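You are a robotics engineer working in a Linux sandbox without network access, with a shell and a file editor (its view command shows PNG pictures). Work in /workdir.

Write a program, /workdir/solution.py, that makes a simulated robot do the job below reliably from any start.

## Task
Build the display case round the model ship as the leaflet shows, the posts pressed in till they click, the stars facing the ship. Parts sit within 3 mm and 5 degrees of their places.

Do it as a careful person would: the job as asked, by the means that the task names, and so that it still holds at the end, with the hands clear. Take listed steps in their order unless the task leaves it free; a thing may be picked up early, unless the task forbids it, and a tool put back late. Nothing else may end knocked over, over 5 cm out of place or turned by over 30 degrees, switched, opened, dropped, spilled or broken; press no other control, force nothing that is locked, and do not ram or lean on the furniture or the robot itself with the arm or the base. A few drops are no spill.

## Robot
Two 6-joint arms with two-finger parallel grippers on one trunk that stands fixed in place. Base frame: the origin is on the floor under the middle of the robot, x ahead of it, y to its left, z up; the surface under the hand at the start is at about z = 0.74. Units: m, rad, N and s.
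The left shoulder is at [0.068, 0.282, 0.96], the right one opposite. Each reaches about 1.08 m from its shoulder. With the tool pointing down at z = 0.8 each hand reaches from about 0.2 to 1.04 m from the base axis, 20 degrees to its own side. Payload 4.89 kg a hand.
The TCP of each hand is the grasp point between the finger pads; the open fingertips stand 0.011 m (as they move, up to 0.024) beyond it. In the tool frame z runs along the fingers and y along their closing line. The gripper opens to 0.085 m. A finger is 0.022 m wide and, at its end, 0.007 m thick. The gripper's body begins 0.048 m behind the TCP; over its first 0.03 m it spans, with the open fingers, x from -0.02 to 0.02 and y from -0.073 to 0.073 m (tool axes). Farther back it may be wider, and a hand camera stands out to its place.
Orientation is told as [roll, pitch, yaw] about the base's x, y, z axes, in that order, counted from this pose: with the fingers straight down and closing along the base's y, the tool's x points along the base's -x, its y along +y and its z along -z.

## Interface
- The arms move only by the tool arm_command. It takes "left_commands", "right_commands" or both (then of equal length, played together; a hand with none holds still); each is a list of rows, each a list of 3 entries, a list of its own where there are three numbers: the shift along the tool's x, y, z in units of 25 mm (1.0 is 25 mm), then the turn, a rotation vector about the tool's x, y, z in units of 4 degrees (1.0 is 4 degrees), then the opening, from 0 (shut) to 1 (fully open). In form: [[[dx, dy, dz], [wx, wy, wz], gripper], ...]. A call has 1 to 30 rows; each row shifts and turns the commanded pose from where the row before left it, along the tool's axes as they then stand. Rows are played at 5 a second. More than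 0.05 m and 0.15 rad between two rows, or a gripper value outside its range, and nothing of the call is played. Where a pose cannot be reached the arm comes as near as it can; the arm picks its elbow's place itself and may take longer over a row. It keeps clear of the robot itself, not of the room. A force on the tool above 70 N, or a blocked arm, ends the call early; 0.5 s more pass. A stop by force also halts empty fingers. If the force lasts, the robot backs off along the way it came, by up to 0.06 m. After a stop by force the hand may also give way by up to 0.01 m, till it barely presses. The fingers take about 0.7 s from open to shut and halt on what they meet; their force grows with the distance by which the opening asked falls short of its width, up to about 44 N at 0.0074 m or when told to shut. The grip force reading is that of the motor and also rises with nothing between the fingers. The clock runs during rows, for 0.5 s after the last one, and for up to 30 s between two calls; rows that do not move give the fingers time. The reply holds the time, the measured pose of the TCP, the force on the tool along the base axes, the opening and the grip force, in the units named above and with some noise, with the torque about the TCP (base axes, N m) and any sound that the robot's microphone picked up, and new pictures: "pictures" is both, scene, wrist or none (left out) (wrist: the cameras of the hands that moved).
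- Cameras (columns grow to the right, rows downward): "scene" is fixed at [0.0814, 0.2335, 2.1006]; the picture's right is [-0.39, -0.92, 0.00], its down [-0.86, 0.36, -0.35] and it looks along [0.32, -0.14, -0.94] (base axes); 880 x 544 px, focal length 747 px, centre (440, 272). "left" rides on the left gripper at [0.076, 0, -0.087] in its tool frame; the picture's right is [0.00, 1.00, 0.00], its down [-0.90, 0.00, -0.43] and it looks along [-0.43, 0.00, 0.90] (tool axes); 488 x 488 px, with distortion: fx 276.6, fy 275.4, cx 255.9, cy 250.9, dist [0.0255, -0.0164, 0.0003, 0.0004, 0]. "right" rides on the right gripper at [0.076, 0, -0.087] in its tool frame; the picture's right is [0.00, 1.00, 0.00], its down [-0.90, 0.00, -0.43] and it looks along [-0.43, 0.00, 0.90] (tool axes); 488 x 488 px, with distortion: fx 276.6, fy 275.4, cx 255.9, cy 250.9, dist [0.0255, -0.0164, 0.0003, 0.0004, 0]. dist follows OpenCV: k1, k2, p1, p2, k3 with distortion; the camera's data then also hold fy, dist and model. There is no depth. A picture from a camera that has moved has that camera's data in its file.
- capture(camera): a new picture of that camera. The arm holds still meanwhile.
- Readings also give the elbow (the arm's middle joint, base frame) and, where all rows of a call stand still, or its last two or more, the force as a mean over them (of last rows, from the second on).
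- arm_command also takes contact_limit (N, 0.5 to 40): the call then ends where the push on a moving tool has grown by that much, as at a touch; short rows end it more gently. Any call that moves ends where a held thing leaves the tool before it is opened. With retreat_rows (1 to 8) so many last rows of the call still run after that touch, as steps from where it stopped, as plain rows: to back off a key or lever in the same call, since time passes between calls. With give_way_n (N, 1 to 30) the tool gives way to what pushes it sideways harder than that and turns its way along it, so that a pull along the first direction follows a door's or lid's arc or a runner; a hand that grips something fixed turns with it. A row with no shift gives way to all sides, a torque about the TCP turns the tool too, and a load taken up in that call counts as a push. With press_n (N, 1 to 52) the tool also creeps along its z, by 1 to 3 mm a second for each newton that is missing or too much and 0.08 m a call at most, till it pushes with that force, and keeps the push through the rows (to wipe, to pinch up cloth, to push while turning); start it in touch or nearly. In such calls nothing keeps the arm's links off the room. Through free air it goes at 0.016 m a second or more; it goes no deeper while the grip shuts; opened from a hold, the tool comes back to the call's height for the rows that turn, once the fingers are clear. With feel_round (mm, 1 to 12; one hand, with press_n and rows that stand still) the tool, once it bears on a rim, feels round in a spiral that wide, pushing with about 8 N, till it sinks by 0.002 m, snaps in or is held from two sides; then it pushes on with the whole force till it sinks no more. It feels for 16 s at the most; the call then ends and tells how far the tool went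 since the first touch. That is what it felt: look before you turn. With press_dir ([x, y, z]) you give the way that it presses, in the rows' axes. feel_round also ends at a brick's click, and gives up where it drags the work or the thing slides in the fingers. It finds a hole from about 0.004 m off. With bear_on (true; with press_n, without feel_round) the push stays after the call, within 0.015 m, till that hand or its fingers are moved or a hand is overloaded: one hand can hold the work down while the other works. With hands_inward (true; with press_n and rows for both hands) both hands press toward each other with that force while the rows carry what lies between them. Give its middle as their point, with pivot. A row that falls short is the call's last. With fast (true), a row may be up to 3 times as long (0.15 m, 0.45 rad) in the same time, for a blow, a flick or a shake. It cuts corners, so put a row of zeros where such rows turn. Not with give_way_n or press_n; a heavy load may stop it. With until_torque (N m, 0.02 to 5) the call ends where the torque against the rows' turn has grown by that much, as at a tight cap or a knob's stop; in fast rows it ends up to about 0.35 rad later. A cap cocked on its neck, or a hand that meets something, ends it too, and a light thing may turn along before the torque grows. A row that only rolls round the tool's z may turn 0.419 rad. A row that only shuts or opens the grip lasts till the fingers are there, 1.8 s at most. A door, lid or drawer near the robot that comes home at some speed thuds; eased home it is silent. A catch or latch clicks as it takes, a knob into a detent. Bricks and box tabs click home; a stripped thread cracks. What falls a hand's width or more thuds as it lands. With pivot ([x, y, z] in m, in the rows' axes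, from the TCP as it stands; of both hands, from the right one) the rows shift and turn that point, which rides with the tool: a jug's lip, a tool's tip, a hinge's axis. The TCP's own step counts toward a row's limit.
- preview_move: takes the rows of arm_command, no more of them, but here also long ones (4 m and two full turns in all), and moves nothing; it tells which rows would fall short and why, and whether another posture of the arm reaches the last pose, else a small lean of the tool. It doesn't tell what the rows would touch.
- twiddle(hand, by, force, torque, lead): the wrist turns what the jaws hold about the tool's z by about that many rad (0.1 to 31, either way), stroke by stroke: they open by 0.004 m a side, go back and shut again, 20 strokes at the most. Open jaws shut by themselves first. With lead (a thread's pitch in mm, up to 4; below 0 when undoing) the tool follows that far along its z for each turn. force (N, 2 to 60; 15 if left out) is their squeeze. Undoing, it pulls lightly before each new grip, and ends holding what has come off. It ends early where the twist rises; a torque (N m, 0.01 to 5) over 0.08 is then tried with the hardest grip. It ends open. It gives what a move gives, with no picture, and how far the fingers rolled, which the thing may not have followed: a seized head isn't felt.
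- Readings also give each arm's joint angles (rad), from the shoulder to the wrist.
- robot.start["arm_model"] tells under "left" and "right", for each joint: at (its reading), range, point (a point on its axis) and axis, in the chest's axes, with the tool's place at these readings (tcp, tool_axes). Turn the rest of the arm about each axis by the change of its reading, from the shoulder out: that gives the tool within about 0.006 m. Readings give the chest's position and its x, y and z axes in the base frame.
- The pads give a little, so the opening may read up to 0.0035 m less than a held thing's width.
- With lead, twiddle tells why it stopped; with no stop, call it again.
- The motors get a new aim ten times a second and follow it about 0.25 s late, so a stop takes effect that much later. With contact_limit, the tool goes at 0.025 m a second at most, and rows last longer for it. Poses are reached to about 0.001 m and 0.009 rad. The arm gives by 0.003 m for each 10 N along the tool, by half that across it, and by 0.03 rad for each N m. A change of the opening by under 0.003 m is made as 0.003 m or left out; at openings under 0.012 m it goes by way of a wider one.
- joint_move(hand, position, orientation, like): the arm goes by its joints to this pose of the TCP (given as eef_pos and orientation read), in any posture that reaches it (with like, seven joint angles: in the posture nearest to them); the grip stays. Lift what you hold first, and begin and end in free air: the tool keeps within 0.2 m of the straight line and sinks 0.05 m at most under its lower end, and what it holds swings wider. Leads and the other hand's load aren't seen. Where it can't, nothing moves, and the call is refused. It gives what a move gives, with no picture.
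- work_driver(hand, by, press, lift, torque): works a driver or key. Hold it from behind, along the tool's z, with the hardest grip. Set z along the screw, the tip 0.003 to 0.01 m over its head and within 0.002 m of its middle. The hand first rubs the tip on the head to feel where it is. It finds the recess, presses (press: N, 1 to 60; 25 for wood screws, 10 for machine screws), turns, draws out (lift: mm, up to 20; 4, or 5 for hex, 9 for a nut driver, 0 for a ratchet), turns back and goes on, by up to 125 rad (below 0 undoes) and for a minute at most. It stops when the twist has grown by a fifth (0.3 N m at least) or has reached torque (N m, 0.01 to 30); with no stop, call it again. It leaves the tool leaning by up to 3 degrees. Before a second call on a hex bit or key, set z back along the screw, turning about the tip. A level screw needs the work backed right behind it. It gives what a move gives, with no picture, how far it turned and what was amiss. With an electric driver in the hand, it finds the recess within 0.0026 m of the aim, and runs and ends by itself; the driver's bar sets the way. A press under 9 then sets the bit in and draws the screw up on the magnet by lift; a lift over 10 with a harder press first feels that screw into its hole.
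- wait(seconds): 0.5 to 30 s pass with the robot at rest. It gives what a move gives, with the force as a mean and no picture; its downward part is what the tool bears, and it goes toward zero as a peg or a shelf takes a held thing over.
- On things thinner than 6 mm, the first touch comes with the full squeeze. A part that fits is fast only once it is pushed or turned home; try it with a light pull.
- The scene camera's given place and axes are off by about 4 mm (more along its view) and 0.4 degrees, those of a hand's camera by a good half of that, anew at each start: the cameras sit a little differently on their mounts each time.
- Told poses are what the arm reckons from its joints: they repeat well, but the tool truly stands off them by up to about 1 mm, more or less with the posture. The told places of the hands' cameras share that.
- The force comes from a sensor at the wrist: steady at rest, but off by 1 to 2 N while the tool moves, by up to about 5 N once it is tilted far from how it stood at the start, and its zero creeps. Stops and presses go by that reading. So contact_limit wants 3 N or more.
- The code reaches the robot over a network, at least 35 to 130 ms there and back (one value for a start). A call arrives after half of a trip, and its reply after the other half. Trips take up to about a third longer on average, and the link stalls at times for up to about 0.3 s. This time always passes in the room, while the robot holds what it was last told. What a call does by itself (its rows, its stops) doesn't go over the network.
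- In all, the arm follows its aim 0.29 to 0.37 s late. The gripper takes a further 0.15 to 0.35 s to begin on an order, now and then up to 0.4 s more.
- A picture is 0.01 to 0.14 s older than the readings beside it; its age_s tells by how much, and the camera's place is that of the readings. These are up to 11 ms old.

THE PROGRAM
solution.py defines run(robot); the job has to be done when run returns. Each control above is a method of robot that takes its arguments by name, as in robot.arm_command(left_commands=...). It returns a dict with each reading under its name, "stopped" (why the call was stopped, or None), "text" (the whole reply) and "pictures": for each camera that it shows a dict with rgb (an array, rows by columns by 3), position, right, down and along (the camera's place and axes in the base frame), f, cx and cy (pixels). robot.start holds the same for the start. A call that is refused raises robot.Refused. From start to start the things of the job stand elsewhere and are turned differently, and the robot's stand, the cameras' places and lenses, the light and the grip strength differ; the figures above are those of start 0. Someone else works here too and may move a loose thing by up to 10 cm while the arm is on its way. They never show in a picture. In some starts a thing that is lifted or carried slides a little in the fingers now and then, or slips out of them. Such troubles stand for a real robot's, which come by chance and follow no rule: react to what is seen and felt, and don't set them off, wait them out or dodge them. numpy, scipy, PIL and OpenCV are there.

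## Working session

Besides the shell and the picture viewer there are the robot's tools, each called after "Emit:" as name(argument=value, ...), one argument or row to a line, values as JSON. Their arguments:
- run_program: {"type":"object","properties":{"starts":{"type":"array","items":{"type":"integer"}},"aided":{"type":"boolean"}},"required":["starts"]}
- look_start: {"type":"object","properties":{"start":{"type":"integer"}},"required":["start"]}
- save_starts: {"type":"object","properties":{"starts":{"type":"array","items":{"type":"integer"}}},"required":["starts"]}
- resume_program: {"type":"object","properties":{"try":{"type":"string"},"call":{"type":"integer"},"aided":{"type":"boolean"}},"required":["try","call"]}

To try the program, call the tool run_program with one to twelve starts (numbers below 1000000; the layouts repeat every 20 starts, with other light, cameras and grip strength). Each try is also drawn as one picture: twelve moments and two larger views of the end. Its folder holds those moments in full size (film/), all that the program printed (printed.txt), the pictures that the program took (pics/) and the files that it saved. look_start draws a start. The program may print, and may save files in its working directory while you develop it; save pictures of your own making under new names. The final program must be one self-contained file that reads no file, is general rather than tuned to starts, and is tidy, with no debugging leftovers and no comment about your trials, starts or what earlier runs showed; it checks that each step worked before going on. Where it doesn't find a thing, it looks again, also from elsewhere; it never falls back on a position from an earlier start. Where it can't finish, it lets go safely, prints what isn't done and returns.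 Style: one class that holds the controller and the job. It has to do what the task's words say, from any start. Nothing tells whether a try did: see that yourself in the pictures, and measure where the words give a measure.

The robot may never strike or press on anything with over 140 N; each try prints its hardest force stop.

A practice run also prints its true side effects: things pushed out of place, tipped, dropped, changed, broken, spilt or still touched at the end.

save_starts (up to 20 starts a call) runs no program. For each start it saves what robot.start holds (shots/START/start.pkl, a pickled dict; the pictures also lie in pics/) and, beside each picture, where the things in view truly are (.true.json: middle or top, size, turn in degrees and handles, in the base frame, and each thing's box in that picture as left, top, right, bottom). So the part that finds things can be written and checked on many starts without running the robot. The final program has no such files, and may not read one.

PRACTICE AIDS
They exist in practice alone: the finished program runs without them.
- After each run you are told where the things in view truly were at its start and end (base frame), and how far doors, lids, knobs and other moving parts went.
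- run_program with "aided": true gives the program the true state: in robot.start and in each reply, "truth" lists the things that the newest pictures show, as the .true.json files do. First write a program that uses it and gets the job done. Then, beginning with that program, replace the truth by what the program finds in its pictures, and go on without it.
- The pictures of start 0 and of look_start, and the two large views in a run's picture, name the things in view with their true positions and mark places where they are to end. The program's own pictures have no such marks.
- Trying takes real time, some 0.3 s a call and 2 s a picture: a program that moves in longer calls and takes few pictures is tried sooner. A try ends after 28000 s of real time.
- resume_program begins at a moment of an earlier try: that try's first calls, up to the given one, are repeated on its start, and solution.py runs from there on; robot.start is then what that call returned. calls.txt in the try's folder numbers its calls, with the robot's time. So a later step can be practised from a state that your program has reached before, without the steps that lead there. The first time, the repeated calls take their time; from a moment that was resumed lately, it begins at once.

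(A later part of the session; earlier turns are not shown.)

Emit:
run_program(
  starts=[232,233,234,235,236,237,238,239,240,241,242,243],
)

```text
start 232: the program ran to its end; ended at 568 s after 276 calls; force stops 0; side effects: none; picture: runs/029_start232/film.png
truly, at the start (base frame, m): model ship middle [0.97, 0.466, 0.755], turned -4.0 degrees; short clear panel middle [0.703, 0.225, 0.794], turned -90.0 degrees; short clear panel middle [0.753, 0.225, 0.794], turned -90.0 degrees; long clear panel middle [0.803, 0.225, 0.794], turned -90.0 degrees; starry panel middle [0.853, 0.225, 0.794], turned -90.0 degrees; clear cover middle [0.828, -0.25, 0.772], turned -90.0 degrees; corner post middle [0.678, -0.165, 0.808], turned -90.0 degrees; corner post middle [0.678, -0.225, 0.808], turned -90.0 degrees; corner post middle [0.678, -0.285, 0.808], turned -90.0 degrees; corner post middle [0.678, -0.345, 0.808], turned -90.0 degrees; black plinth middle [0.773, 0.0, 0.774], turned -90.0 degrees; project board middle [0.778, 0.0, 0.756], turned -90.0 degrees
truly, at the end (base frame, m): model ship middle [0.774, -0.008, 0.806], turned -90.0 degrees; short clear panel middle [0.774, -0.086, 0.818], turned 0.0 degrees; short clear panel middle [0.774, 0.086, 0.818], turned 0.0 degrees; long clear panel middle [0.718, 0.0, 0.818], turned -90.0 degrees; starry panel middle [0.83, 0.0, 0.818], turned -90.0 degrees; clear cover middle [0.774, 0.0, 0.877], turned -90.0 degrees; corner post middle [0.83, 0.086, 0.817], turned -90.0 degrees; corner post middle [0.718, 0.086, 0.817], turned -90.0 degrees; corner post middle [0.83, -0.086, 0.817], turned -90.0 degrees; corner post middle [0.718, -0.086, 0.817], turned -90.0 degrees
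125 s: the ship did not go in
The display case is built.

start 233: the program ran to its end; ended at 559 s after 278 calls; force stops 0; side effects: none; picture: runs/029_start233/film.png
truly, at the start (base frame, m): model ship middle [0.681, 0.351, 0.764], turned -119.0 degrees; short clear panel middle [0.703, 0.225, 0.794], turned -90.0 degrees; short clear panel middle [0.753, 0.225, 0.794], turned -90.0 degrees; long clear panel middle [0.803, 0.225, 0.794], turned -90.0 degrees; starry panel middle [0.853, 0.225, 0.794], turned -90.0 degrees; clear cover middle [0.828, -0.25, 0.772], turned -90.0 degrees; corner post middle [0.678, -0.165, 0.808], turned -90.0 degrees; corner post middle [0.678, -0.225, 0.808], turned -90.0 degrees; corner post middle [0.678, -0.285, 0.808], turned -90.0 degrees; corner post middle [0.678, -0.345, 0.808], turned -90.0 degrees
truly, at the end (base frame, m): model ship middle [0.774, -0.007, 0.806], turned -90.0 degrees; short clear panel middle [0.774, 0.087, 0.818], turned 0.0 degrees; short clear panel middle [0.774, -0.085, 0.818], turned 0.0 degrees; long clear panel middle [0.718, 0.0, 0.818], turned -90.0 degrees; starry panel middle [0.83, 0.0, 0.818], turned -90.0 degrees; clear cover middle [0.774, 0.001, 0.877], turned -90.0 degrees; corner post middle [0.83, 0.087, 0.817], turned -91.0 degrees; corner post middle [0.718, 0.087, 0.817], turned -90.0 degrees; corner post middle [0.83, -0.085, 0.817], turned -90.0 degrees; corner post middle [0.718, -0.085, 0.817], turned -90.0 degrees
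157 s: the back left post did not go in
The display case is built.

start 234: the program ran to its end; ended at 555 s after 286 calls; force stops 0; side effects: none; picture: runs/029_start234/film.png
truly, at the start (base frame, m): model ship middle [0.444, 0.24, 0.761], turned 119.0 degrees; short clear panel middle [0.553, 0.225, 0.794], turned -90.0 degrees; short clear panel middle [0.603, 0.225, 0.794], turned -90.0 degrees; long clear panel middle [0.653, 0.225, 0.794], turned -90.0 degrees; starry panel middle [0.703, 0.225, 0.794], turned -90.0 degrees; clear cover middle [0.678, -0.25, 0.772], turned -90.0 degrees; corner post middle [0.528, -0.165, 0.808], turned -90.0 degrees; corner post middle [0.528, -0.225, 0.808], turned -90.0 degrees; corner post middle [0.528, -0.285, 0.808], turned -90.0 degrees; corner post middle [0.528, -0.345, 0.808], turned -90.0 degrees; black plinth middle [0.623, 0.0, 0.774], turned -90.0 degrees; project board middle [0.628, 0.0, 0.756], turned -90.0 degrees; leaflet middle [0.883, 0.0, 0.873], turned -90.0 degrees
truly, at the end (base frame, m): model ship middle [0.622, -0.007, 0.806], turned -90.0 degrees; short clear panel middle [0.623, 0.087, 0.818], turned 0.0 degrees; short clear panel middle [0.622, -0.085, 0.818], turned 0.0 degrees; long clear panel middle [0.566, 0.001, 0.818], turned -90.0 degrees; starry panel middle [0.678, 0.0, 0.818], turned -90.0 degrees; clear cover middle [0.623, 0.001, 0.877], turned -90.0 degrees; corner post middle [0.679, 0.087, 0.817], turned -90.0 degrees; corner post middle [0.567, 0.088, 0.817], turned -91.0 degrees; corner post middle [0.678, -0.085, 0.817], turned -90.0 degrees; corner post middle [0.566, -0.084, 0.817], turned -90.0 degrees
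The display case is built.

start 235: the program ran to its end; ended at 539 s after 272 calls; force stops 0; side effects: none; picture: runs/029_start235/film.png
truly, at the start (base frame, m): model ship middle [0.666, 0.428, 0.763], turned -77.0 degrees; short clear panel middle [0.603, 0.225, 0.794], turned -90.0 degrees; short clear panel middle [0.653, 0.225, 0.794], turned -90.0 degrees; long clear panel middle [0.703, 0.225, 0.794], turned -90.0 degrees; starry panel middle [0.753, 0.225, 0.794], turned -90.0 degrees; clear cover middle [0.728, -0.25, 0.772], turned -90.0 degrees; corner post middle [0.578, -0.165, 0.808], turned -90.0 degrees; corner post middle [0.578, -0.225, 0.808], turned -90.0 degrees; corner post middle [0.578, -0.285, 0.808], turned -90.0 degrees; corner post middle [0.578, -0.345, 0.808], turned -90.0 degrees; black plinth middle [0.673, 0.0, 0.774], turned -90.0 degrees; project board middle [0.678, 0.0, 0.756], turned -90.0 degrees
truly, at the end (base frame, m): model ship middle [0.673, -0.008, 0.806], turned -90.0 degrees; short clear panel middle [0.674, 0.086, 0.818], turned 0.0 degrees; short clear panel middle [0.673, -0.086, 0.818], turned 0.0 degrees; long clear panel middle [0.617, 0.0, 0.818], turned -90.0 degrees; starry panel middle [0.729, 0.0, 0.818], turned -90.0 degrees; clear cover middle [0.673, 0.0, 0.877], turned -90.0 degrees; corner post middle [0.729, 0.086, 0.817], turned -90.0 degrees; corner post middle [0.617, 0.086, 0.817], turned -90.0 degrees; corner post middle [0.729, -0.086, 0.817], turned -90.0 degrees; corner post middle [0.617, -0.086, 0.817], turned -90.0 degrees
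The display case is built.

start 236: the program ran to its end; ended at 605 s after 300 calls; force stops 0; side effects: none; picture: runs/029_start236/film.png
truly, at the start (base frame, m): model ship middle [0.745, 0.395, 0.764], turned -171.0 degrees; short clear panel middle [0.603, 0.225, 0.794], turned -90.0 degrees; short clear panel middle [0.653, 0.225, 0.794], turned -90.0 degrees; long clear panel middle [0.703, 0.225, 0.794], turned -90.0 degrees; starry panel middle [0.753, 0.225, 0.794], turned -90.0 degrees; clear cover middle [0.728, -0.25, 0.772], turned -90.0 degrees; corner post middle [0.578, -0.165, 0.808], turned -90.0 degrees; corner post middle [0.578, -0.225, 0.808], turned -90.0 degrees; corner post middle [0.578, -0.285, 0.808], turned -90.0 degrees; corner post middle [0.578, -0.345, 0.808], turned -90.0 degrees; black plinth middle [0.673, 0.0, 0.774], turned -90.0 degrees; project board middle [0.678, 0.0, 0.756], turned -90.0 degrees
truly, at the end (base frame, m): model ship middle [0.674, -0.007, 0.806], turned -90.0 degrees; short clear panel middle [0.674, -0.085, 0.818], turned 0.0 degrees; short clear panel middle [0.675, 0.087, 0.818], turned 0.0 degrees; long clear panel middle [0.619, 0.002, 0.818], turned -90.0 degrees; starry panel middle [0.731, 0.001, 0.818], turned -90.0 degrees; clear cover middle [0.675, 0.001, 0.877], turned -90.0 degrees; corner post middle [0.731, 0.087, 0.817], turned -90.0 degrees; corner post middle [0.619, 0.088, 0.817], turned -90.0 degrees; corner post middle [0.73, -0.085, 0.817], turned -91.0 degrees; corner post middle [0.618, -0.084, 0.817], turned -91.0 degrees
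314 s: the starry panel slipped out of the fingers
The display case is built.

start 237: the program ran to its end; ended at 791 s after 354 calls; force stops 0; side effects: none; picture: runs/029_start237/film.png
truly, at the start (base frame, m): model ship middle [0.595, 0.454, 0.76], turned -175.0 degrees; short clear panel middle [0.553, 0.225, 0.794], turned -90.0 degrees; short clear panel middle [0.603, 0.225, 0.794], turned -90.0 degrees; long clear panel middle [0.653, 0.225, 0.794], turned -90.0 degrees; starry panel middle [0.703, 0.225, 0.794], turned -90.0 degrees; clear cover middle [0.678, -0.25, 0.772], turned -90.0 degrees; corner post middle [0.528, -0.165, 0.808], turned -90.0 degrees; corner post middle [0.528, -0.225, 0.808], turned -90.0 degrees; corner post middle [0.528, -0.285, 0.808], turned -90.0 degrees; corner post middle [0.528, -0.345, 0.808], turned -90.0 degrees; black plinth middle [0.623, 0.0, 0.774], turned -90.0 degrees; project board middle [0.628, 0.0, 0.756], turned -90.0 degrees; leaflet middle [0.883, 0.0, 0.873], turned -90.0 degrees
truly, at the end (base frame, m): model ship middle [0.624, -0.007, 0.806], turned -90.0 degrees; short clear panel middle [0.624, -0.085, 0.818], turned 0.0 degrees; short clear panel middle [0.625, 0.087, 0.818], turned 0.0 degrees; long clear panel middle [0.568, 0.001, 0.818], turned -90.0 degrees; starry panel middle [0.68, 0.0, 0.818], turned -90.0 degrees; clear cover middle [0.625, 0.001, 0.877], turned -90.0 degrees; corner post middle [0.681, 0.086, 0.817], turned 180.0 degrees; corner post middle [0.569, 0.087, 0.817], turned -90.0 degrees; corner post middle [0.68, -0.086, 0.817], turned -90.0 degrees; corner post middle [0.568, -0.085, 0.817], turned -90.0 degrees
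148 s: the back left post slipped out of the fingers
268 s: the back left post was set down for a new grip
The display case is built.

start 238: the program ran to its end; ended at 585 s after 285 calls; force stops 0; side effects: none; picture: runs/029_start238/film.png
truly, at the start (base frame, m): model ship middle [0.736, 0.381, 0.764], turned -20.0 degrees; short clear panel middle [0.703, 0.225, 0.794], turned -90.0 degrees; short clear panel middle [0.753, 0.225, 0.794], turned -90.0 degrees; long clear panel middle [0.803, 0.225, 0.794], turned -90.0 degrees; starry panel middle [0.853, 0.225, 0.794], turned -90.0 degrees; clear cover middle [0.828, -0.25, 0.772], turned -90.0 degrees; corner post middle [0.678, -0.165, 0.808], turned -90.0 degrees; corner post middle [0.678, -0.225, 0.808], turned -90.0 degrees; corner post middle [0.678, -0.285, 0.808], turned -90.0 degrees; corner post middle [0.678, -0.345, 0.808], turned -90.0 degrees; black plinth middle [0.773, 0.0, 0.774], turned -90.0 degrees; project board middle [0.778, 0.0, 0.756], turned -90.0 degrees
truly, at the end (base frame, m): model ship middle [0.774, -0.008, 0.806], turned -90.0 degrees; short clear panel middle [0.773, 0.086, 0.818], turned 0.0 degrees; short clear panel middle [0.774, -0.087, 0.818], turned 0.0 degrees; long clear panel middle [0.718, -0.001, 0.818], turned -90.0 degrees; starry panel middle [0.829, 0.0, 0.818], turned -90.0 degrees; clear cover middle [0.774, 0.0, 0.877], turned -90.0 degrees; corner post middle [0.829, 0.086, 0.817], turned -90.0 degrees; corner post middle [0.717, 0.085, 0.817], turned -90.0 degrees; corner post middle [0.83, -0.086, 0.817], turned -90.0 degrees; corner post middle [0.718, -0.087, 0.817], turned -90.0 degrees
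The display case is built.

start 239: the program ran to its end; ended at 574 s after 293 calls; force stops 0; side effects: none; picture: runs/029_start239/film.png
truly, at the start (base frame, m): model ship middle [0.694, 0.433, 0.763], turned -48.0 degrees; short clear panel middle [0.553, 0.225, 0.794], turned -90.0 degrees; short clear panel middle [0.603, 0.225, 0.794], turned -90.0 degrees; long clear panel middle [0.653, 0.225, 0.794], turned -90.0 degrees; starry panel middle [0.703, 0.225, 0.794], turned -90.0 degrees; clear cover middle [0.678, -0.25, 0.772], turned -90.0 degrees; corner post middle [0.528, -0.165, 0.808], turned -90.0 degrees; corner post middle [0.528, -0.225, 0.808], turned -90.0 degrees; corner post middle [0.528, -0.285, 0.808], turned -90.0 degrees; corner post middle [0.528, -0.345, 0.808], turned -90.0 degrees; black plinth middle [0.623, 0.0, 0.774], turned -90.0 degrees; project board middle [0.628, 0.0, 0.756], turned -90.0 degrees
truly, at the end (base frame, m): model ship middle [0.621, -0.007, 0.806], turned -90.0 degrees; short clear panel middle [0.62, -0.084, 0.818], turned 0.0 degrees; short clear panel middle [0.622, 0.087, 0.818], turned 0.0 degrees; long clear panel middle [0.565, 0.002, 0.818], turned -90.0 degrees; starry panel middle [0.677, 0.002, 0.818], turned -90.0 degrees; clear cover middle [0.621, 0.001, 0.877], turned -90.0 degrees; corner post middle [0.677, 0.087, 0.817], turned -90.0 degrees; corner post middle [0.565, 0.088, 0.817], turned -90.0 degrees; corner post middle [0.677, -0.085, 0.817], turned -90.0 degrees; corner post middle [0.565, -0.084, 0.817], turned -90.0 degrees
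The display case is built.

start 240: the program ran to its end; ended at 527 s after 278 calls; force stops 0; side effects: none; picture: runs/029_start240/film.png
truly, at the start (base frame, m): model ship middle [0.506, 0.368, 0.764], turned -177.0 degrees; short clear panel middle [0.553, 0.225, 0.794], turned -90.0 degrees; short clear panel middle [0.603, 0.225, 0.794], turned -90.0 degrees; long clear panel middle [0.653, 0.225, 0.794], turned -90.0 degrees; starry panel middle [0.703, 0.225, 0.794], turned -90.0 degrees; clear cover middle [0.678, -0.25, 0.772], turned -90.0 degrees; corner post middle [0.528, -0.165, 0.808], turned -90.0 degrees; corner post middle [0.528, -0.225, 0.808], turned -90.0 degrees; corner post middle [0.528, -0.285, 0.808], turned -90.0 degrees; corner post middle [0.528, -0.345, 0.808], turned -90.0 degrees; black plinth middle [0.623, 0.0, 0.774], turned -90.0 degrees; project board middle [0.628, 0.0, 0.756], turned -90.0 degrees; leaflet middle [0.883, 0.0, 0.873], turned -90.0 degrees
truly, at the end (base frame, m): model ship middle [0.623, -0.007, 0.806], turned -90.0 degrees; short clear panel middle [0.624, -0.085, 0.818], turned 0.0 degrees; short clear panel middle [0.624, 0.087, 0.818], turned 0.0 degrees; long clear panel middle [0.568, 0.001, 0.818], turned -90.0 degrees; starry panel middle [0.679, 0.0, 0.818], turned -90.0 degrees; clear cover middle [0.624, 0.001, 0.877], turned -90.0 degrees; corner post middle [0.68, 0.086, 0.817], turned -91.0 degrees; corner post middle [0.568, 0.087, 0.817], turned -91.0 degrees; corner post middle [0.679, -0.086, 0.817], turned -91.0 degrees; corner post middle [0.567, -0.085, 0.817], turned -90.0 degrees
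192 s: the front left post did not go in
The display case is built.

start 241: the program ran to its end; ended at 587 s after 291 calls; force stops 0; side effects: none; picture: runs/029_start241/film.png
truly, at the start (base frame, m): model ship middle [0.663, 0.347, 0.764], turned 82.0 degrees; short clear panel middle [0.703, 0.225, 0.794], turned -90.0 degrees; short clear panel middle [0.753, 0.225, 0.794], turned -90.0 degrees; long clear panel middle [0.803, 0.225, 0.794], turned -90.0 degrees; starry panel middle [0.853, 0.225, 0.794], turned -90.0 degrees; clear cover middle [0.828, -0.25, 0.772], turned -90.0 degrees; corner post middle [0.678, -0.165, 0.808], turned -90.0 degrees; corner post middle [0.678, -0.225, 0.808], turned -90.0 degrees; corner post middle [0.678, -0.285, 0.808], turned -90.0 degrees; corner post middle [0.678, -0.345, 0.808], turned -90.0 degrees; black plinth middle [0.773, 0.0, 0.774], turned -90.0 degrees; project board middle [0.778, 0.0, 0.756], turned -90.0 degrees
truly, at the end (base frame, m): model ship middle [0.774, -0.007, 0.806], turned -90.0 degrees; short clear panel middle [0.774, -0.085, 0.818], turned 0.0 degrees; short clear panel middle [0.774, 0.087, 0.818], turned 0.0 degrees; long clear panel middle [0.718, 0.001, 0.818], turned -90.0 degrees; starry panel middle [0.83, 0.0, 0.818], turned -90.0 degrees; clear cover middle [0.774, 0.001, 0.877], turned -90.0 degrees; corner post middle [0.83, 0.086, 0.817], turned -90.0 degrees; corner post middle [0.718, 0.087, 0.817], turned -91.0 degrees; corner post middle [0.829, -0.086, 0.817], turned -91.0 degrees; corner post middle [0.717, -0.085, 0.817], turned -91.0 degrees
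The display case is built.

start 242: the program ran to its end; ended at 759 s after 361 calls; force stops 0; side effects: none; picture: runs/029_start242/film.png
truly, at the start (base frame, m): model ship middle [0.513, 0.022, 0.755], turned 159.0 degrees; short clear panel middle [0.653, 0.225, 0.794], turned -90.0 degrees; short clear panel middle [0.703, 0.225, 0.794], turned -90.0 degrees; long clear panel middle [0.753, 0.225, 0.794], turned -90.0 degrees; starry panel middle [0.803, 0.225, 0.794], turned -90.0 degrees; clear cover middle [0.778, -0.25, 0.772], turned -90.0 degrees; corner post middle [0.628, -0.165, 0.808], turned -90.0 degrees; corner post middle [0.628, -0.225, 0.808], turned -90.0 degrees; corner post middle [0.628, -0.285, 0.808], turned -90.0 degrees; corner post middle [0.628, -0.345, 0.808], turned -90.0 degrees; black plinth middle [0.723, 0.0, 0.774], turned -90.0 degrees; project board middle [0.728, 0.0, 0.756], turned -90.0 degrees
truly, at the end (base frame, m): model ship middle [0.724, -0.008, 0.806], turned -90.0 degrees; short clear panel middle [0.724, 0.086, 0.818], turned 0.0 degrees; short clear panel middle [0.724, -0.086, 0.818], turned 0.0 degrees; long clear panel middle [0.667, 0.0, 0.818], turned -90.0 degrees; starry panel middle [0.78, 0.0, 0.818], turned -90.0 degrees; clear cover middle [0.724, 0.0, 0.877], turned -90.0 degrees; corner post middle [0.78, 0.086, 0.817], turned -90.0 degrees; corner post middle [0.668, 0.086, 0.817], turned -90.0 degrees; corner post middle [0.779, -0.086, 0.817], turned -90.0 degrees; corner post middle [0.667, -0.086, 0.817], turned -90.0 degrees
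400 s: the right panel slipped out of the fingers
648 s: the cover slipped out of the fingers
The display case is built.

start 243: the program ran to its end; ended at 722 s after 357 calls; force stops 0; side effects: none; picture: runs/029_start243/film.png
truly, at the start (base frame, m): model ship middle [0.631, 0.439, 0.761], turned 156.0 degrees; short clear panel middle [0.553, 0.225, 0.794], turned -90.0 degrees; short clear panel middle [0.603, 0.225, 0.794], turned -90.0 degrees; long clear panel middle [0.653, 0.225, 0.794], turned -90.0 degrees; starry panel middle [0.703, 0.225, 0.794], turned -90.0 degrees; clear cover middle [0.678, -0.25, 0.772], turned -90.0 degrees; corner post middle [0.528, -0.165, 0.808], turned -90.0 degrees; corner post middle [0.528, -0.225, 0.808], turned -90.0 degrees; corner post middle [0.528, -0.285, 0.808], turned -90.0 degrees; corner post middle [0.528, -0.345, 0.808], turned -90.0 degrees; black plinth middle [0.623, 0.0, 0.774], turned -90.0 degrees; project board middle [0.628, 0.0, 0.756], turned -90.0 degrees; leaflet middle [0.883, 0.0, 0.873], turned -90.0 degrees
truly, at the end (base frame, m): model ship middle [0.625, -0.007, 0.806], turned -90.0 degrees; short clear panel middle [0.625, 0.087, 0.818], turned 0.0 degrees; short clear panel middle [0.626, -0.086, 0.818], turned 0.0 degrees; long clear panel middle [0.569, 0.0, 0.818], turned -90.0 degrees; starry panel middle [0.681, 0.001, 0.818], turned -90.0 degrees; clear cover middle [0.626, 0.0, 0.877], turned -90.0 degrees; corner post middle [0.681, 0.087, 0.817], turned -90.0 degrees; corner post middle [0.569, 0.086, 0.817], turned -90.0 degrees; corner post middle [0.682, -0.085, 0.817], turned -88.0 degrees; corner post middle [0.57, -0.086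, 0.817], turned -90.0 degrees
97 s: the ship slipped out of the fingers
171 s: the ship slipped out of the fingers
408 s: the back right post did not go in
The display case is built.
```

View /workdir/runs/029_start237/film.png

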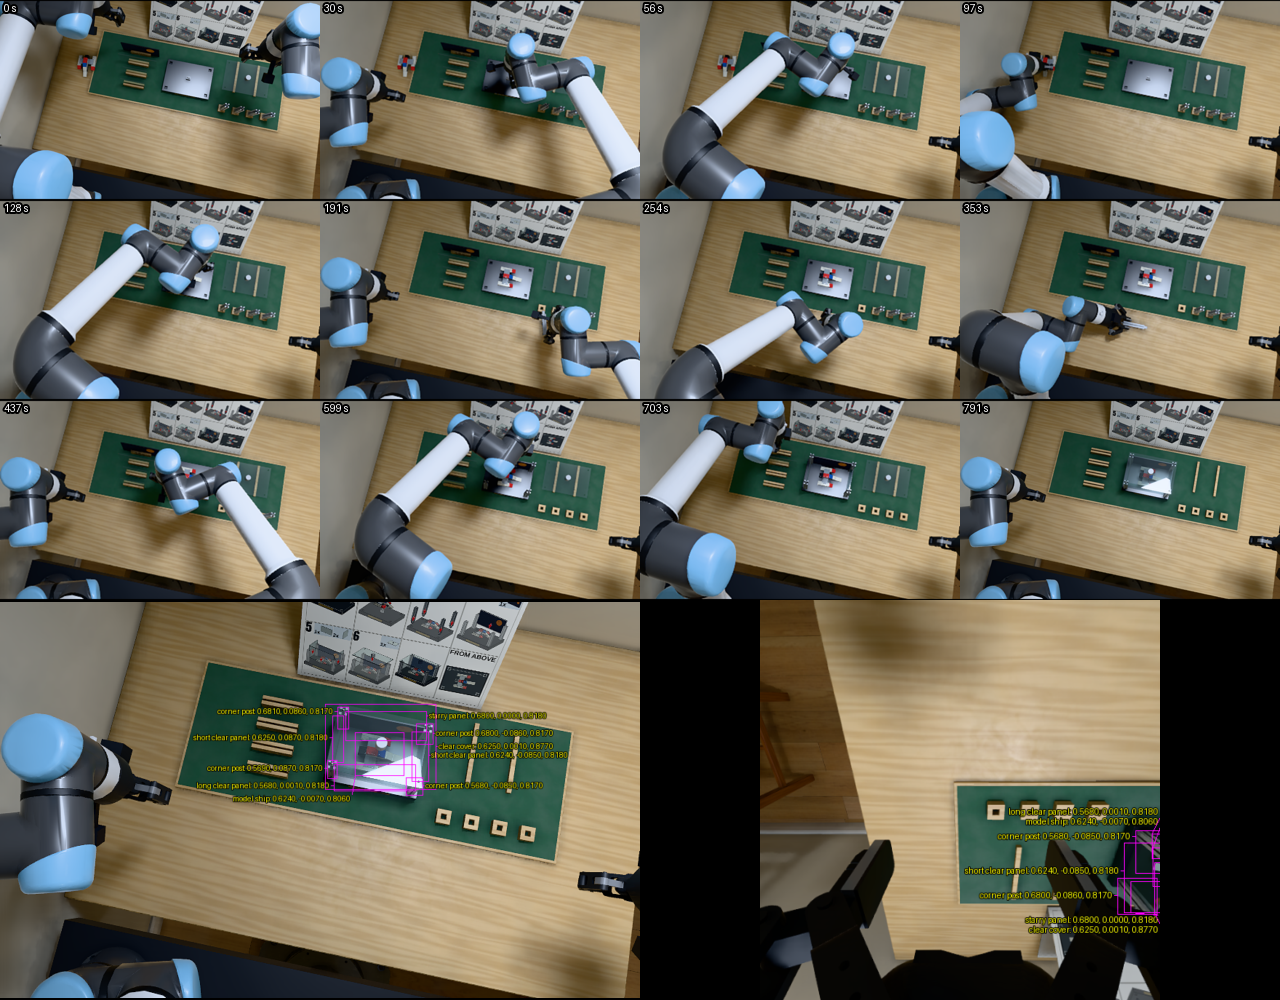

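```bash
cd /workdir && ls runs/029_start237 runs/029_start237/film && sed -n 1,140p solution.py
```

```text
runs/029_start237:
calls.txt
film
film.png
pics
printed.txt
solution.py

runs/029_start237/film:
00_0s.png
01_30s.png
02_56s.png
03_97s.png
04_128s.png
05_191s.png
06_254s.png
07_353s.png
08_437s.png
09_599s.png
10_703s.png
11_791s.png
"""Builds the display case round the model ship: ship, posts, starry panel, clear panels, cover.

Things are found by laying edge models of them over the pictures. Each hand first feels the plinth's height and
fits its camera to it. Every part is looked at before it is taken and again over its place, is lowered by touch,
and is checked once it is let go. A part that has been moved or has slipped out is searched for and taken again.
Poses are 4 x 4 matrices in m; the models are drawn in mm.
"""
import contextlib
import functools
import itertools

import cv2
import numpy as np
from numpy.linalg import inv, norm
from scipy.optimize import linear_sum_assignment
from scipy.spatial import ConvexHull
from scipy.spatial.transform import Rotation

MM, DEG = 0.001, np.pi / 180
MM_DEG = np.repeat([MM, DEG], 3)
HANDS = ('left', 'right')
DOWN = np.diag([-1.0, 1.0, -1.0, 1.0])  # the tool with its fingers down and its camera toward the robot
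HERE = np.eye(4)
STILL = [0.0, 0.0, 0.0]
CORNERS = ((1, 1), (-1, 1), (1, -1), (-1, -1))
TABLE = 0.74  # rough height; the hands measure it
HALF_WIDTH = 0.6  # the table stands in a corner: the arms stay within its width
LINK_RADIUS = 0.065
FULL_OPENING = 0.085
GIVE = 0.53 * MM  # how far the arm's aim sinks under the tool for each newton of push
CELL = 0.003
GRID = np.mgrid[0.26:1.14:CELL, -HALF_WIDTH:HALF_WIDTH:CELL, 0:1].transpose(1, 2, 3, 0)[:, :, 0]


# ----- Poses -----

def pose(x=0.0, y=0.0, z=0.0, yaw=0.0, pitch=0.0, roll=0.0):
    T = np.eye(4)
    T[:3, :3], T[:3, 3] = Rotation.from_euler('xyz', [roll, pitch, yaw]).as_matrix(), (x, y, z)
    return T


def step(twist):
    """The pose that a shift and a rotation vector make; also for an array of them."""
    twist = np.array(twist, float)
    T = np.tile(HERE, (*twist.shape[:-1], 1, 1))
    T[..., :3, :3], T[..., :3, 3] = Rotation.from_rotvec(twist[..., 3:]).as_matrix(), twist[..., :3]
    return T


def twist_of(T):
    return np.r_[T[:3, 3], Rotation.from_matrix(T[:3, :3]).as_rotvec()]


def apply(T, points):
    return np.asarray(points) @ T[:3, :3].T + T[:3, 3]


def shifted(T, x=0.0, y=0.0, z=0.0):
    """The pose moved along the base's axes."""
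    T = T.copy()
    T[:3, 3] += x, y, z
    return T


def at_height(T, z):
    return shifted(T, z=z - T[2, 3])


def heading(tool):
    """A tool's turn about the vertical; also for an array of tool poses."""
    T = tool @ DOWN
    return np.arctan2(T[..., 1, 0] - T[..., 0, 1], T[..., 0, 0] + T[..., 1, 1])


def lean(tool):
    """The level rotation vector by which a tool leans after its turn about the vertical."""
    return twist_of(tool @ DOWN @ pose(yaw=-heading(tool)))[3:]


def effort(tools):
    """How awkward tool poses are: it grows with their lean and their turn, and is huge where they face backward."""
    tilt, turn = np.arccos(np.clip(-tools[..., 2, 2], -1, 1)) / DEG, heading(tools)
    return tilt ** 2 / 60 + 3 * np.abs(turn + 0.1) + 1000 * (np.abs(turn) > 165 * DEG)


def blend(a, b, shares):
    """Tool poses between two others; they never turn through the back, where the wrist ends."""
    start, end = (np.r_[T[:3, 3], lean(T), STILL, 0, 0, heading(T)] for T in (a, b))
    between = start + np.multiply.outer(shares, end - start)
    return step(between[..., :6]) @ step(between[..., 6:]) @ DOWN


def line(corners, stride, turn):
    """Tool poses along straight legs, at most stride (m) and turn (rad) apart; the first corner is left out."""
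    poses = []
    for a, b in zip(corners, corners[1:]):
        angle = abs(heading(b) - heading(a)) + norm(lean(b) - lean(a))
        count = np.ceil(max(norm((b - a)[:3, 3]) / stride, angle / turn, 1e-6))
        poses += list(blend(a, b, np.arange(1, count + 1) / count))
    return poses


def distinct(features, radius, count):
    """The indices of the first so many rows that are more than a radius apart."""
    free, chosen = np.ones(len(features), bool), []
    while free.any() and len(chosen) < count:
        chosen.append(free.argmax())
        free &= norm(features - features[chosen[-1]], axis=1) > radius
    return chosen


# ----- Models -----

def box(x0, x1, y0, y1, z0, z1):
    return [(x, y, z) for x in (x0, x1) for y in (y0, y1) for z in (z0, z1)]


def prism(outline, y0, y1):
    return [(x, y, z) for x, z in outline for y in (y0, y1)]


def slope(x0, x1, y0, y1, z0):
    return prism([(x0, z0), (x0, z0 + 1.7), (x1, z0 + 9.6), (x1, z0)], y0, y1)


def ring(x, y, z, radius, count):
    return [(x + radius * np.cos(a), y + radius * np.sin(a), z) for a in np.arange(count) * 2 * np.pi / count]


def oblong(half_x, half_y, z):
    return [(half_x * a, half_y * b, z) for a, b in ((1, 1), (-1, 1), (-1, -1), (1, -1))]


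def model(solids=(), clear=(), marks=(), piece=10, faint=12.0, channels=np.eye(3)):
    """Face planes, edges and short edge pieces of convex solids, each given by its corners in mm.

    Clear solids hide nothing and show all their edges; marks are mere outlines. An edge counts as seen
    where the picture, mixed by channels, changes across it by about faint or more.
    """
```

```bash
cd /workdir && sed -n 140,260p solution.py
```

```text
    """
    hulls, edges = [], []
    for corners, opaque in [(c, True) for c in solids] + [(c, False) for c in clear]:
        corners = np.unique(np.array(corners, float), axis=0)
        planes = np.unique(ConvexHull(corners).equations.round(5) + 0.0, axis=0)
        hulls.append(planes * [1, 1, 1, MM])
        on = np.abs(corners @ planes[:, :3].T + planes[:, 3]) < 0.02
        for i, j in itertools.combinations(range(len(planes)), 2):
            ends = corners[on[:, i] & on[:, j]]
            if len(ends) == 2:
                edges.append((*ends, planes[i, :3] * opaque, planes[j, :3] * opaque))
    for outline in marks:
        edges += [(a, b, STILL, STILL) for a, b in zip(np.array(outline), np.roll(outline, 1, 0))]
    pieces = []
    for a, b, n1, n2 in edges:
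        count = int(np.ceil(norm(b - a) / piece))
        pieces += [((a + (b - a) * (k + 0.5) / count) * MM, (b - a) / count / 2 * MM, n1, n2) for k in range(count)]
    faces = max(map(len, hulls), default=1)
    hulls = np.reshape([np.resize(planes, (faces, 4)) for planes in hulls], (-1, faces, 4))
    wires = np.array(edges)[:, :2] * MM
    return dict(zip(('mid', 'half', 'n1', 'n2'), np.transpose(pieces, (1, 0, 2))), solids=solids, wires=wires,
                hulls=hulls, opaque=hulls[:len(solids)], low=wires.min((0, 1)), high=wires.max((0, 1)),
                channels=channels / faint)


def pierced(hulls, starts, ends, margin=0.0):
    """Which straight lines run through any of some convex hulls, these grown by a margin."""
    near, far = (hulls[..., :3] @ points.T + hulls[..., 3:] - margin for points in (starts, ends))
    cross = near / np.where(near == far, 1e-9, near - far)
    enter = np.where(near > 0, np.where(far < 0, cross, 2), 0).max(1)
    leave = np.where((far > 0) & (near <= 0), cross, 1).min(1)
    return (enter < leave).any(0)


def crosses(wires, thing, margin):
    """Whether any of some straight lines comes within a margin of a thing (model, pose)."""
    shape, wires = thing[0], apply(inv(thing[1]), wires)
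    wires = wires[np.all((wires.max(1) > shape['low'] - margin) & (wires.min(1) < shape['high'] + margin), axis=1)]
    return len(wires) > 0 and pierced(shape['hulls'], wires[:, 0], wires[:, 1], margin).any()


def collide(first, second, margin):
    return any(crosses(apply(T, shape['wires']), other, margin)
               for (shape, T), other in ((first, second), (second, first)))


def fingertips(width):
    """How far the fingertips stand beyond the TCP at an opening, in m."""
    return (23.5 - 12.5 * min(max(width, 0) / FULL_OPENING, 1) ** 2.5) * MM


@functools.lru_cache(None)
def gripper_model(width_mm, whole):
    """Fingers, links and palm in the tool frame; whole adds the camera and the wrist."""
    half, tip = width_mm / 2, fingertips(width_mm * MM) / MM
    solids = [box(-22, 22, -45, 45, -100, -46)]
    for s in (1, -1):
        solids.append(box(-11, 11, s * half, s * (half + 7), tip - 38, tip))
        solids.append(box(-8, 8, s * half, s * (half + 11), tip - 8, tip - 8)
                      + box(-12, 12, s * half, s * (half + 14), tip - 32, tip - 32))
        solids.append(box(-20, 20, s * half, s * (half + 24), tip - 33, tip - 33)
                      + box(-20, 20, s * min(half, 20), s * (50 + 0.6 * half), -75, -75))
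    if whole:
        solids += [box(-60, 102, -38, 38, -125, -70), box(-50, 50, -50, 50, -300, -100)]
    return model(solids)


# ----- The things of the job; x points to the back of the table, y to the left -----

RACK_HEIGHT = 23.5
RACKS = [pose(x * MM, 225 * MM) for x in (-75, -25, 25, 75)]
HOLDERS = [pose(-100 * MM, y * MM, 16 * MM) for y in (-165, -225, -285, -345)]
RAILS = pose(50 * MM, -250 * MM, 10 * MM)
FORECOURT = pose(-0.21, 0.02, -0.009, 90 * DEG)  # the table in front of the board
ROUND_THE_RACKS = [[], [(-0.2, 0.39, 0)], [(0, 0.45, 0), (-0.2, 0.39, 0)]]  # low ways to the forecourt

BOARD = model([box(x + s * 2.1, x + s * 10, 185, 265, 0, RACK_HEIGHT) for x in (-75, -25, 25, 75) for s in (1, -1)]
              + [box(-115, -85, y - 15, y + 15, 0, 16) for y in (-165, -225, -285, -345)]
              + [box(-20, 120, y - 5, y + 5, 0, 9.6) for y in (-205, -295)], marks=[oblong(144, 414, 0)], piece=15)
TABLE_TOP = model([box(-500, 500, -700, 700, -60, -9), box(-150, 150, -420, 420, -9, 0)], piece=20)
LEAFLET = model([prism([(157, -9), (298, 256), (352, -9)], -212, 212)], piece=20)
PLINTH = model([box(-72, 72, -102, 102, -24, 0), box(-6, 6, -9, 9, 0, 18), box(-2.5, 2.5, -6, 6, 18, 27)])
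PLINTH_RIM = model(marks=[oblong(72, 102, -1.5)], faint=6, channels=np.array([[-1.0], [2.0], [-1.0]]))
SHIP = model([slope(-56.3, -32.3, -8, 8, 0), box(-32.3, 39.7, -8, 8, 0, 9.6), slope(-32.3, -16.3, -8, 8, 9.6),
              box(-16.3, 23.7, -8, 8, 9.6, 19.2), box(23.7, 39.7, -8, 8, 9.6, 19.2),
              slope(-16.3, -0.3, -8, 8, 19.2), box(-0.3, 23.7, -8, 8, 19.2, 28.8)]
             + [slope(-24.3, -8.3, s * 24, s * 40, 0) for s in (1, -1)]
             + [box(-8.3, 39.7, s * 24, s * 40, 0, 9.6) for s in (1, -1)]
             + [box(-0.3, 23.7, s * 8, s * 32, 9.6, 12.8) for s in (1, -1)], piece=8)
POST = model([box(a * 1.6, a * 8, b * 1.6, b * 8, 0, 87.7) + box(a * 3.3, a * 8, b * 3.3, b * 8, 91, 91)
              for a, b in CORNERS] + [box(-3, 3, -3, 3, 0, 88), box(-5, 5, -5, 5, -12, 0),
                                      box(-1.8, 1.8, -1.8, 1.8, 88, 95) + [(0, 0, 100)]])
COVER = model([ring(0, 0, 4, 11.1, 16) + ring(0, 0, 25.3, 11.1, 16)], [box(-68, 68, -98, 98, 0, 3)],
              [ring(56 * a, 86 * b, 3, 2.9, 8) for a, b in CORNERS], piece=15, faint=4)

# Coloured spots (colour, weight, place in mm) that a thing is first searched by; the best score is 1.
SHIP_SPOTS = [('red', 0.25, (12, 0, 29)), ('red', 0.25, (-16, 32, 6)), ('red', 0.25, (-16, -32, 6)),
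              ('blue', 0.25, (-8, 0, 25))]
PLINTH_SPOTS = [('green', weight / 16, (a * u * (72 + margin), b * v * (102 + margin), 0))
                for weight, margin in ((1, 10), (-1, -10))
                for a, b in CORNERS for u, v in ((1, 0.25), (1, 0.75), (0.25, 1), (0.75, 1))]
PLANET = np.array([[-1.5, -45, 60]]) * MM  # on the starry side of the starry panel

HALF_TURN = pose(yaw=np.pi)
QUARTER_TURNS = [pose(yaw=k * np.pi / 2) for k in range(4)]
PANEL_TURNS = [HERE, HALF_TURN, pose(z=0.09, roll=np.pi), pose(z=0.09, pitch=np.pi)]


def holds(width, spots, yaws, pitches, rolls=(0,), depths=(0,)):
    """Tool poses on a part, and their costs: the fingertips lie some depth beyond a spot and the tool leans
    about that (mm and degrees). The first spot, yaw and depth are the best."""
    costs, tools = [], []
    for (i, spot), (j, yaw), (k, depth), pitch, roll in itertools.product(
            enumerate(spots), enumerate(yaws), enumerate(depths), pitches, rolls):
        costs.append(4 * i + j + 4 * k + 3 * abs(roll))
        tools.append(pose(*np.multiply(spot, MM), yaw * DEG) @ DOWN @ pose(pitch=pitch * DEG, roll=roll * DEG)
                     @ pose(z=depth * MM - fingertips(width)))
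    return np.array(costs), np.array(tools)


# What is known of each kind of part:
```

View /workdir/runs/029_start242/film.png

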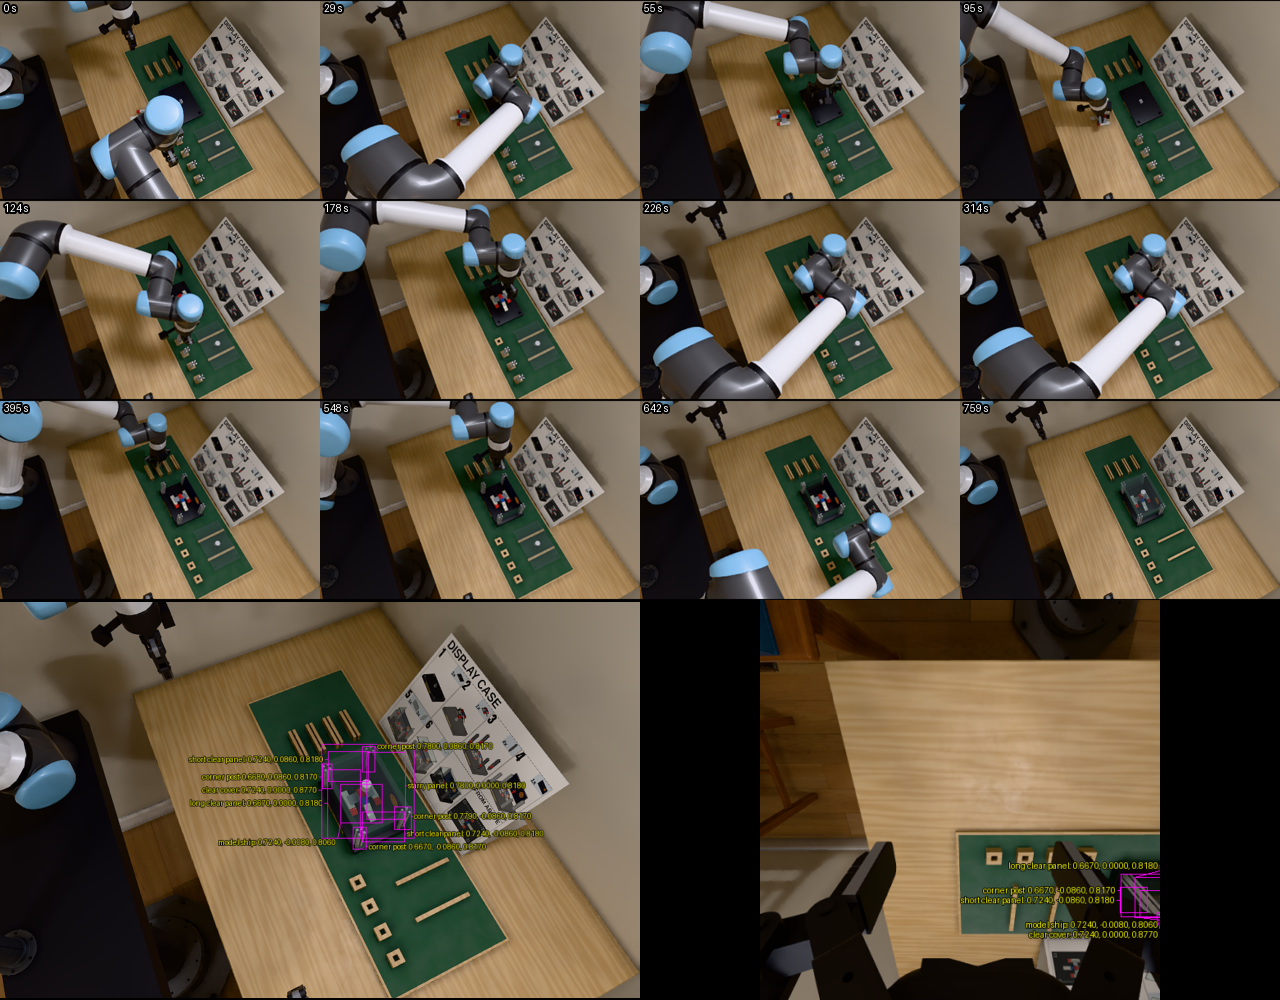

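```bash
cd /workdir && grep -n "" runs/029_start242/calls.txt | awk -F: '$1>=190 && $1<=235' | cut -c1-200; echo; grep -n "" runs/029_start236/calls.txt | awk -F: '$1>=165 && $1<=205' | cut -c1-200
```

```text
190:190 364.9 s arm_command
191:191 366.3 s arm_command
192:192 367.4 s arm_command
193:193 368.6 s arm_command
194:194 369.7 s arm_command
195:195 371.8 s arm_command
196:196 373.4 s arm_command
197:197 375.1 s arm_command
198:198 379.3 s arm_command
199:199 381.0 s arm_command
200:200 382.1 s arm_command
201:201 384.4 s arm_command
202:202 388.8 s arm_command
203:203 389.9 s arm_command
204:204 391.8 s arm_command
205:205 392.7 s arm_command
206:206 395.3 s arm_command
207:207 396.8 s arm_command
208:208 398.3 s arm_command
209:209 400.3 s arm_command
210:210 404.5 s arm_command
211:211 406.5 s arm_command
212:212 407.6 s arm_command
213:213 409.6 s arm_command
214:214 410.7 s arm_command
215:215 412.9 s arm_command
216:216 414.1 s arm_command
217:217 416.2 s arm_command
218:218 417.4 s arm_command
219:219 421.0 s arm_command
220:220 422.1 s arm_command
221:221 427.7 s arm_command
222:222 428.9 s arm_command
223:223 439.7 s arm_command
224:224 440.9 s arm_command
225:225 444.2 s arm_command
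226:226 445.4 s arm_command
227:227 449.0 s arm_command
228:228 450.1 s arm_command
229:229 453.5 s arm_command
230:230 454.7 s arm_command
231:231 465.3 s arm_command
232:232 472.1 s arm_command
233:233 473.0 s arm_command
234:234 474.2 s arm_command
235:235 476.4 s arm_command

165:165 305.9 s arm_command
166:166 306.9 s arm_command
167:167 309.4 s arm_command
168:168 310.7 s arm_command
169:169 312.1 s arm_command
170:170 313.6 s arm_command
171:171 317.7 s arm_command
172:172 319.6 s arm_command
173:173 320.7 s arm_command
174:174 322.6 s arm_command
175:175 323.6 s arm_command
176:176 325.7 s arm_command
177:177 326.8 s arm_command
178:178 329.0 s arm_command
179:179 330.0 s arm_command
180:180 333.5 s arm_command
181:181 334.6 s arm_command
182:182 340.1 s arm_command
183:183 341.2 s arm_command
184:184 352.9 s arm_command
185:185 354.0 s arm_command
186:186 357.3 s arm_command
187:187 358.4 s arm_command
188:188 361.9 s arm_command
189:189 363.0 s arm_command
190:190 366.3 s arm_command
191:191 367.4 s arm_command
192:192 378.5 s arm_command
193:193 385.2 s arm_command
194:194 386.1 s arm_command
195:195 387.2 s arm_command
196:196 389.4 s arm_command
197:197 390.2 s arm_command
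198:198 392.9 s arm_command
199:199 394.1 s arm_command
200:200 395.6 s arm_command
201:201 399.3 s arm_command
202:202 400.3 s arm_command
203:203 402.6 s arm_command
204:204 403.6 s arm_command
205:205 404.7 s arm_command
```

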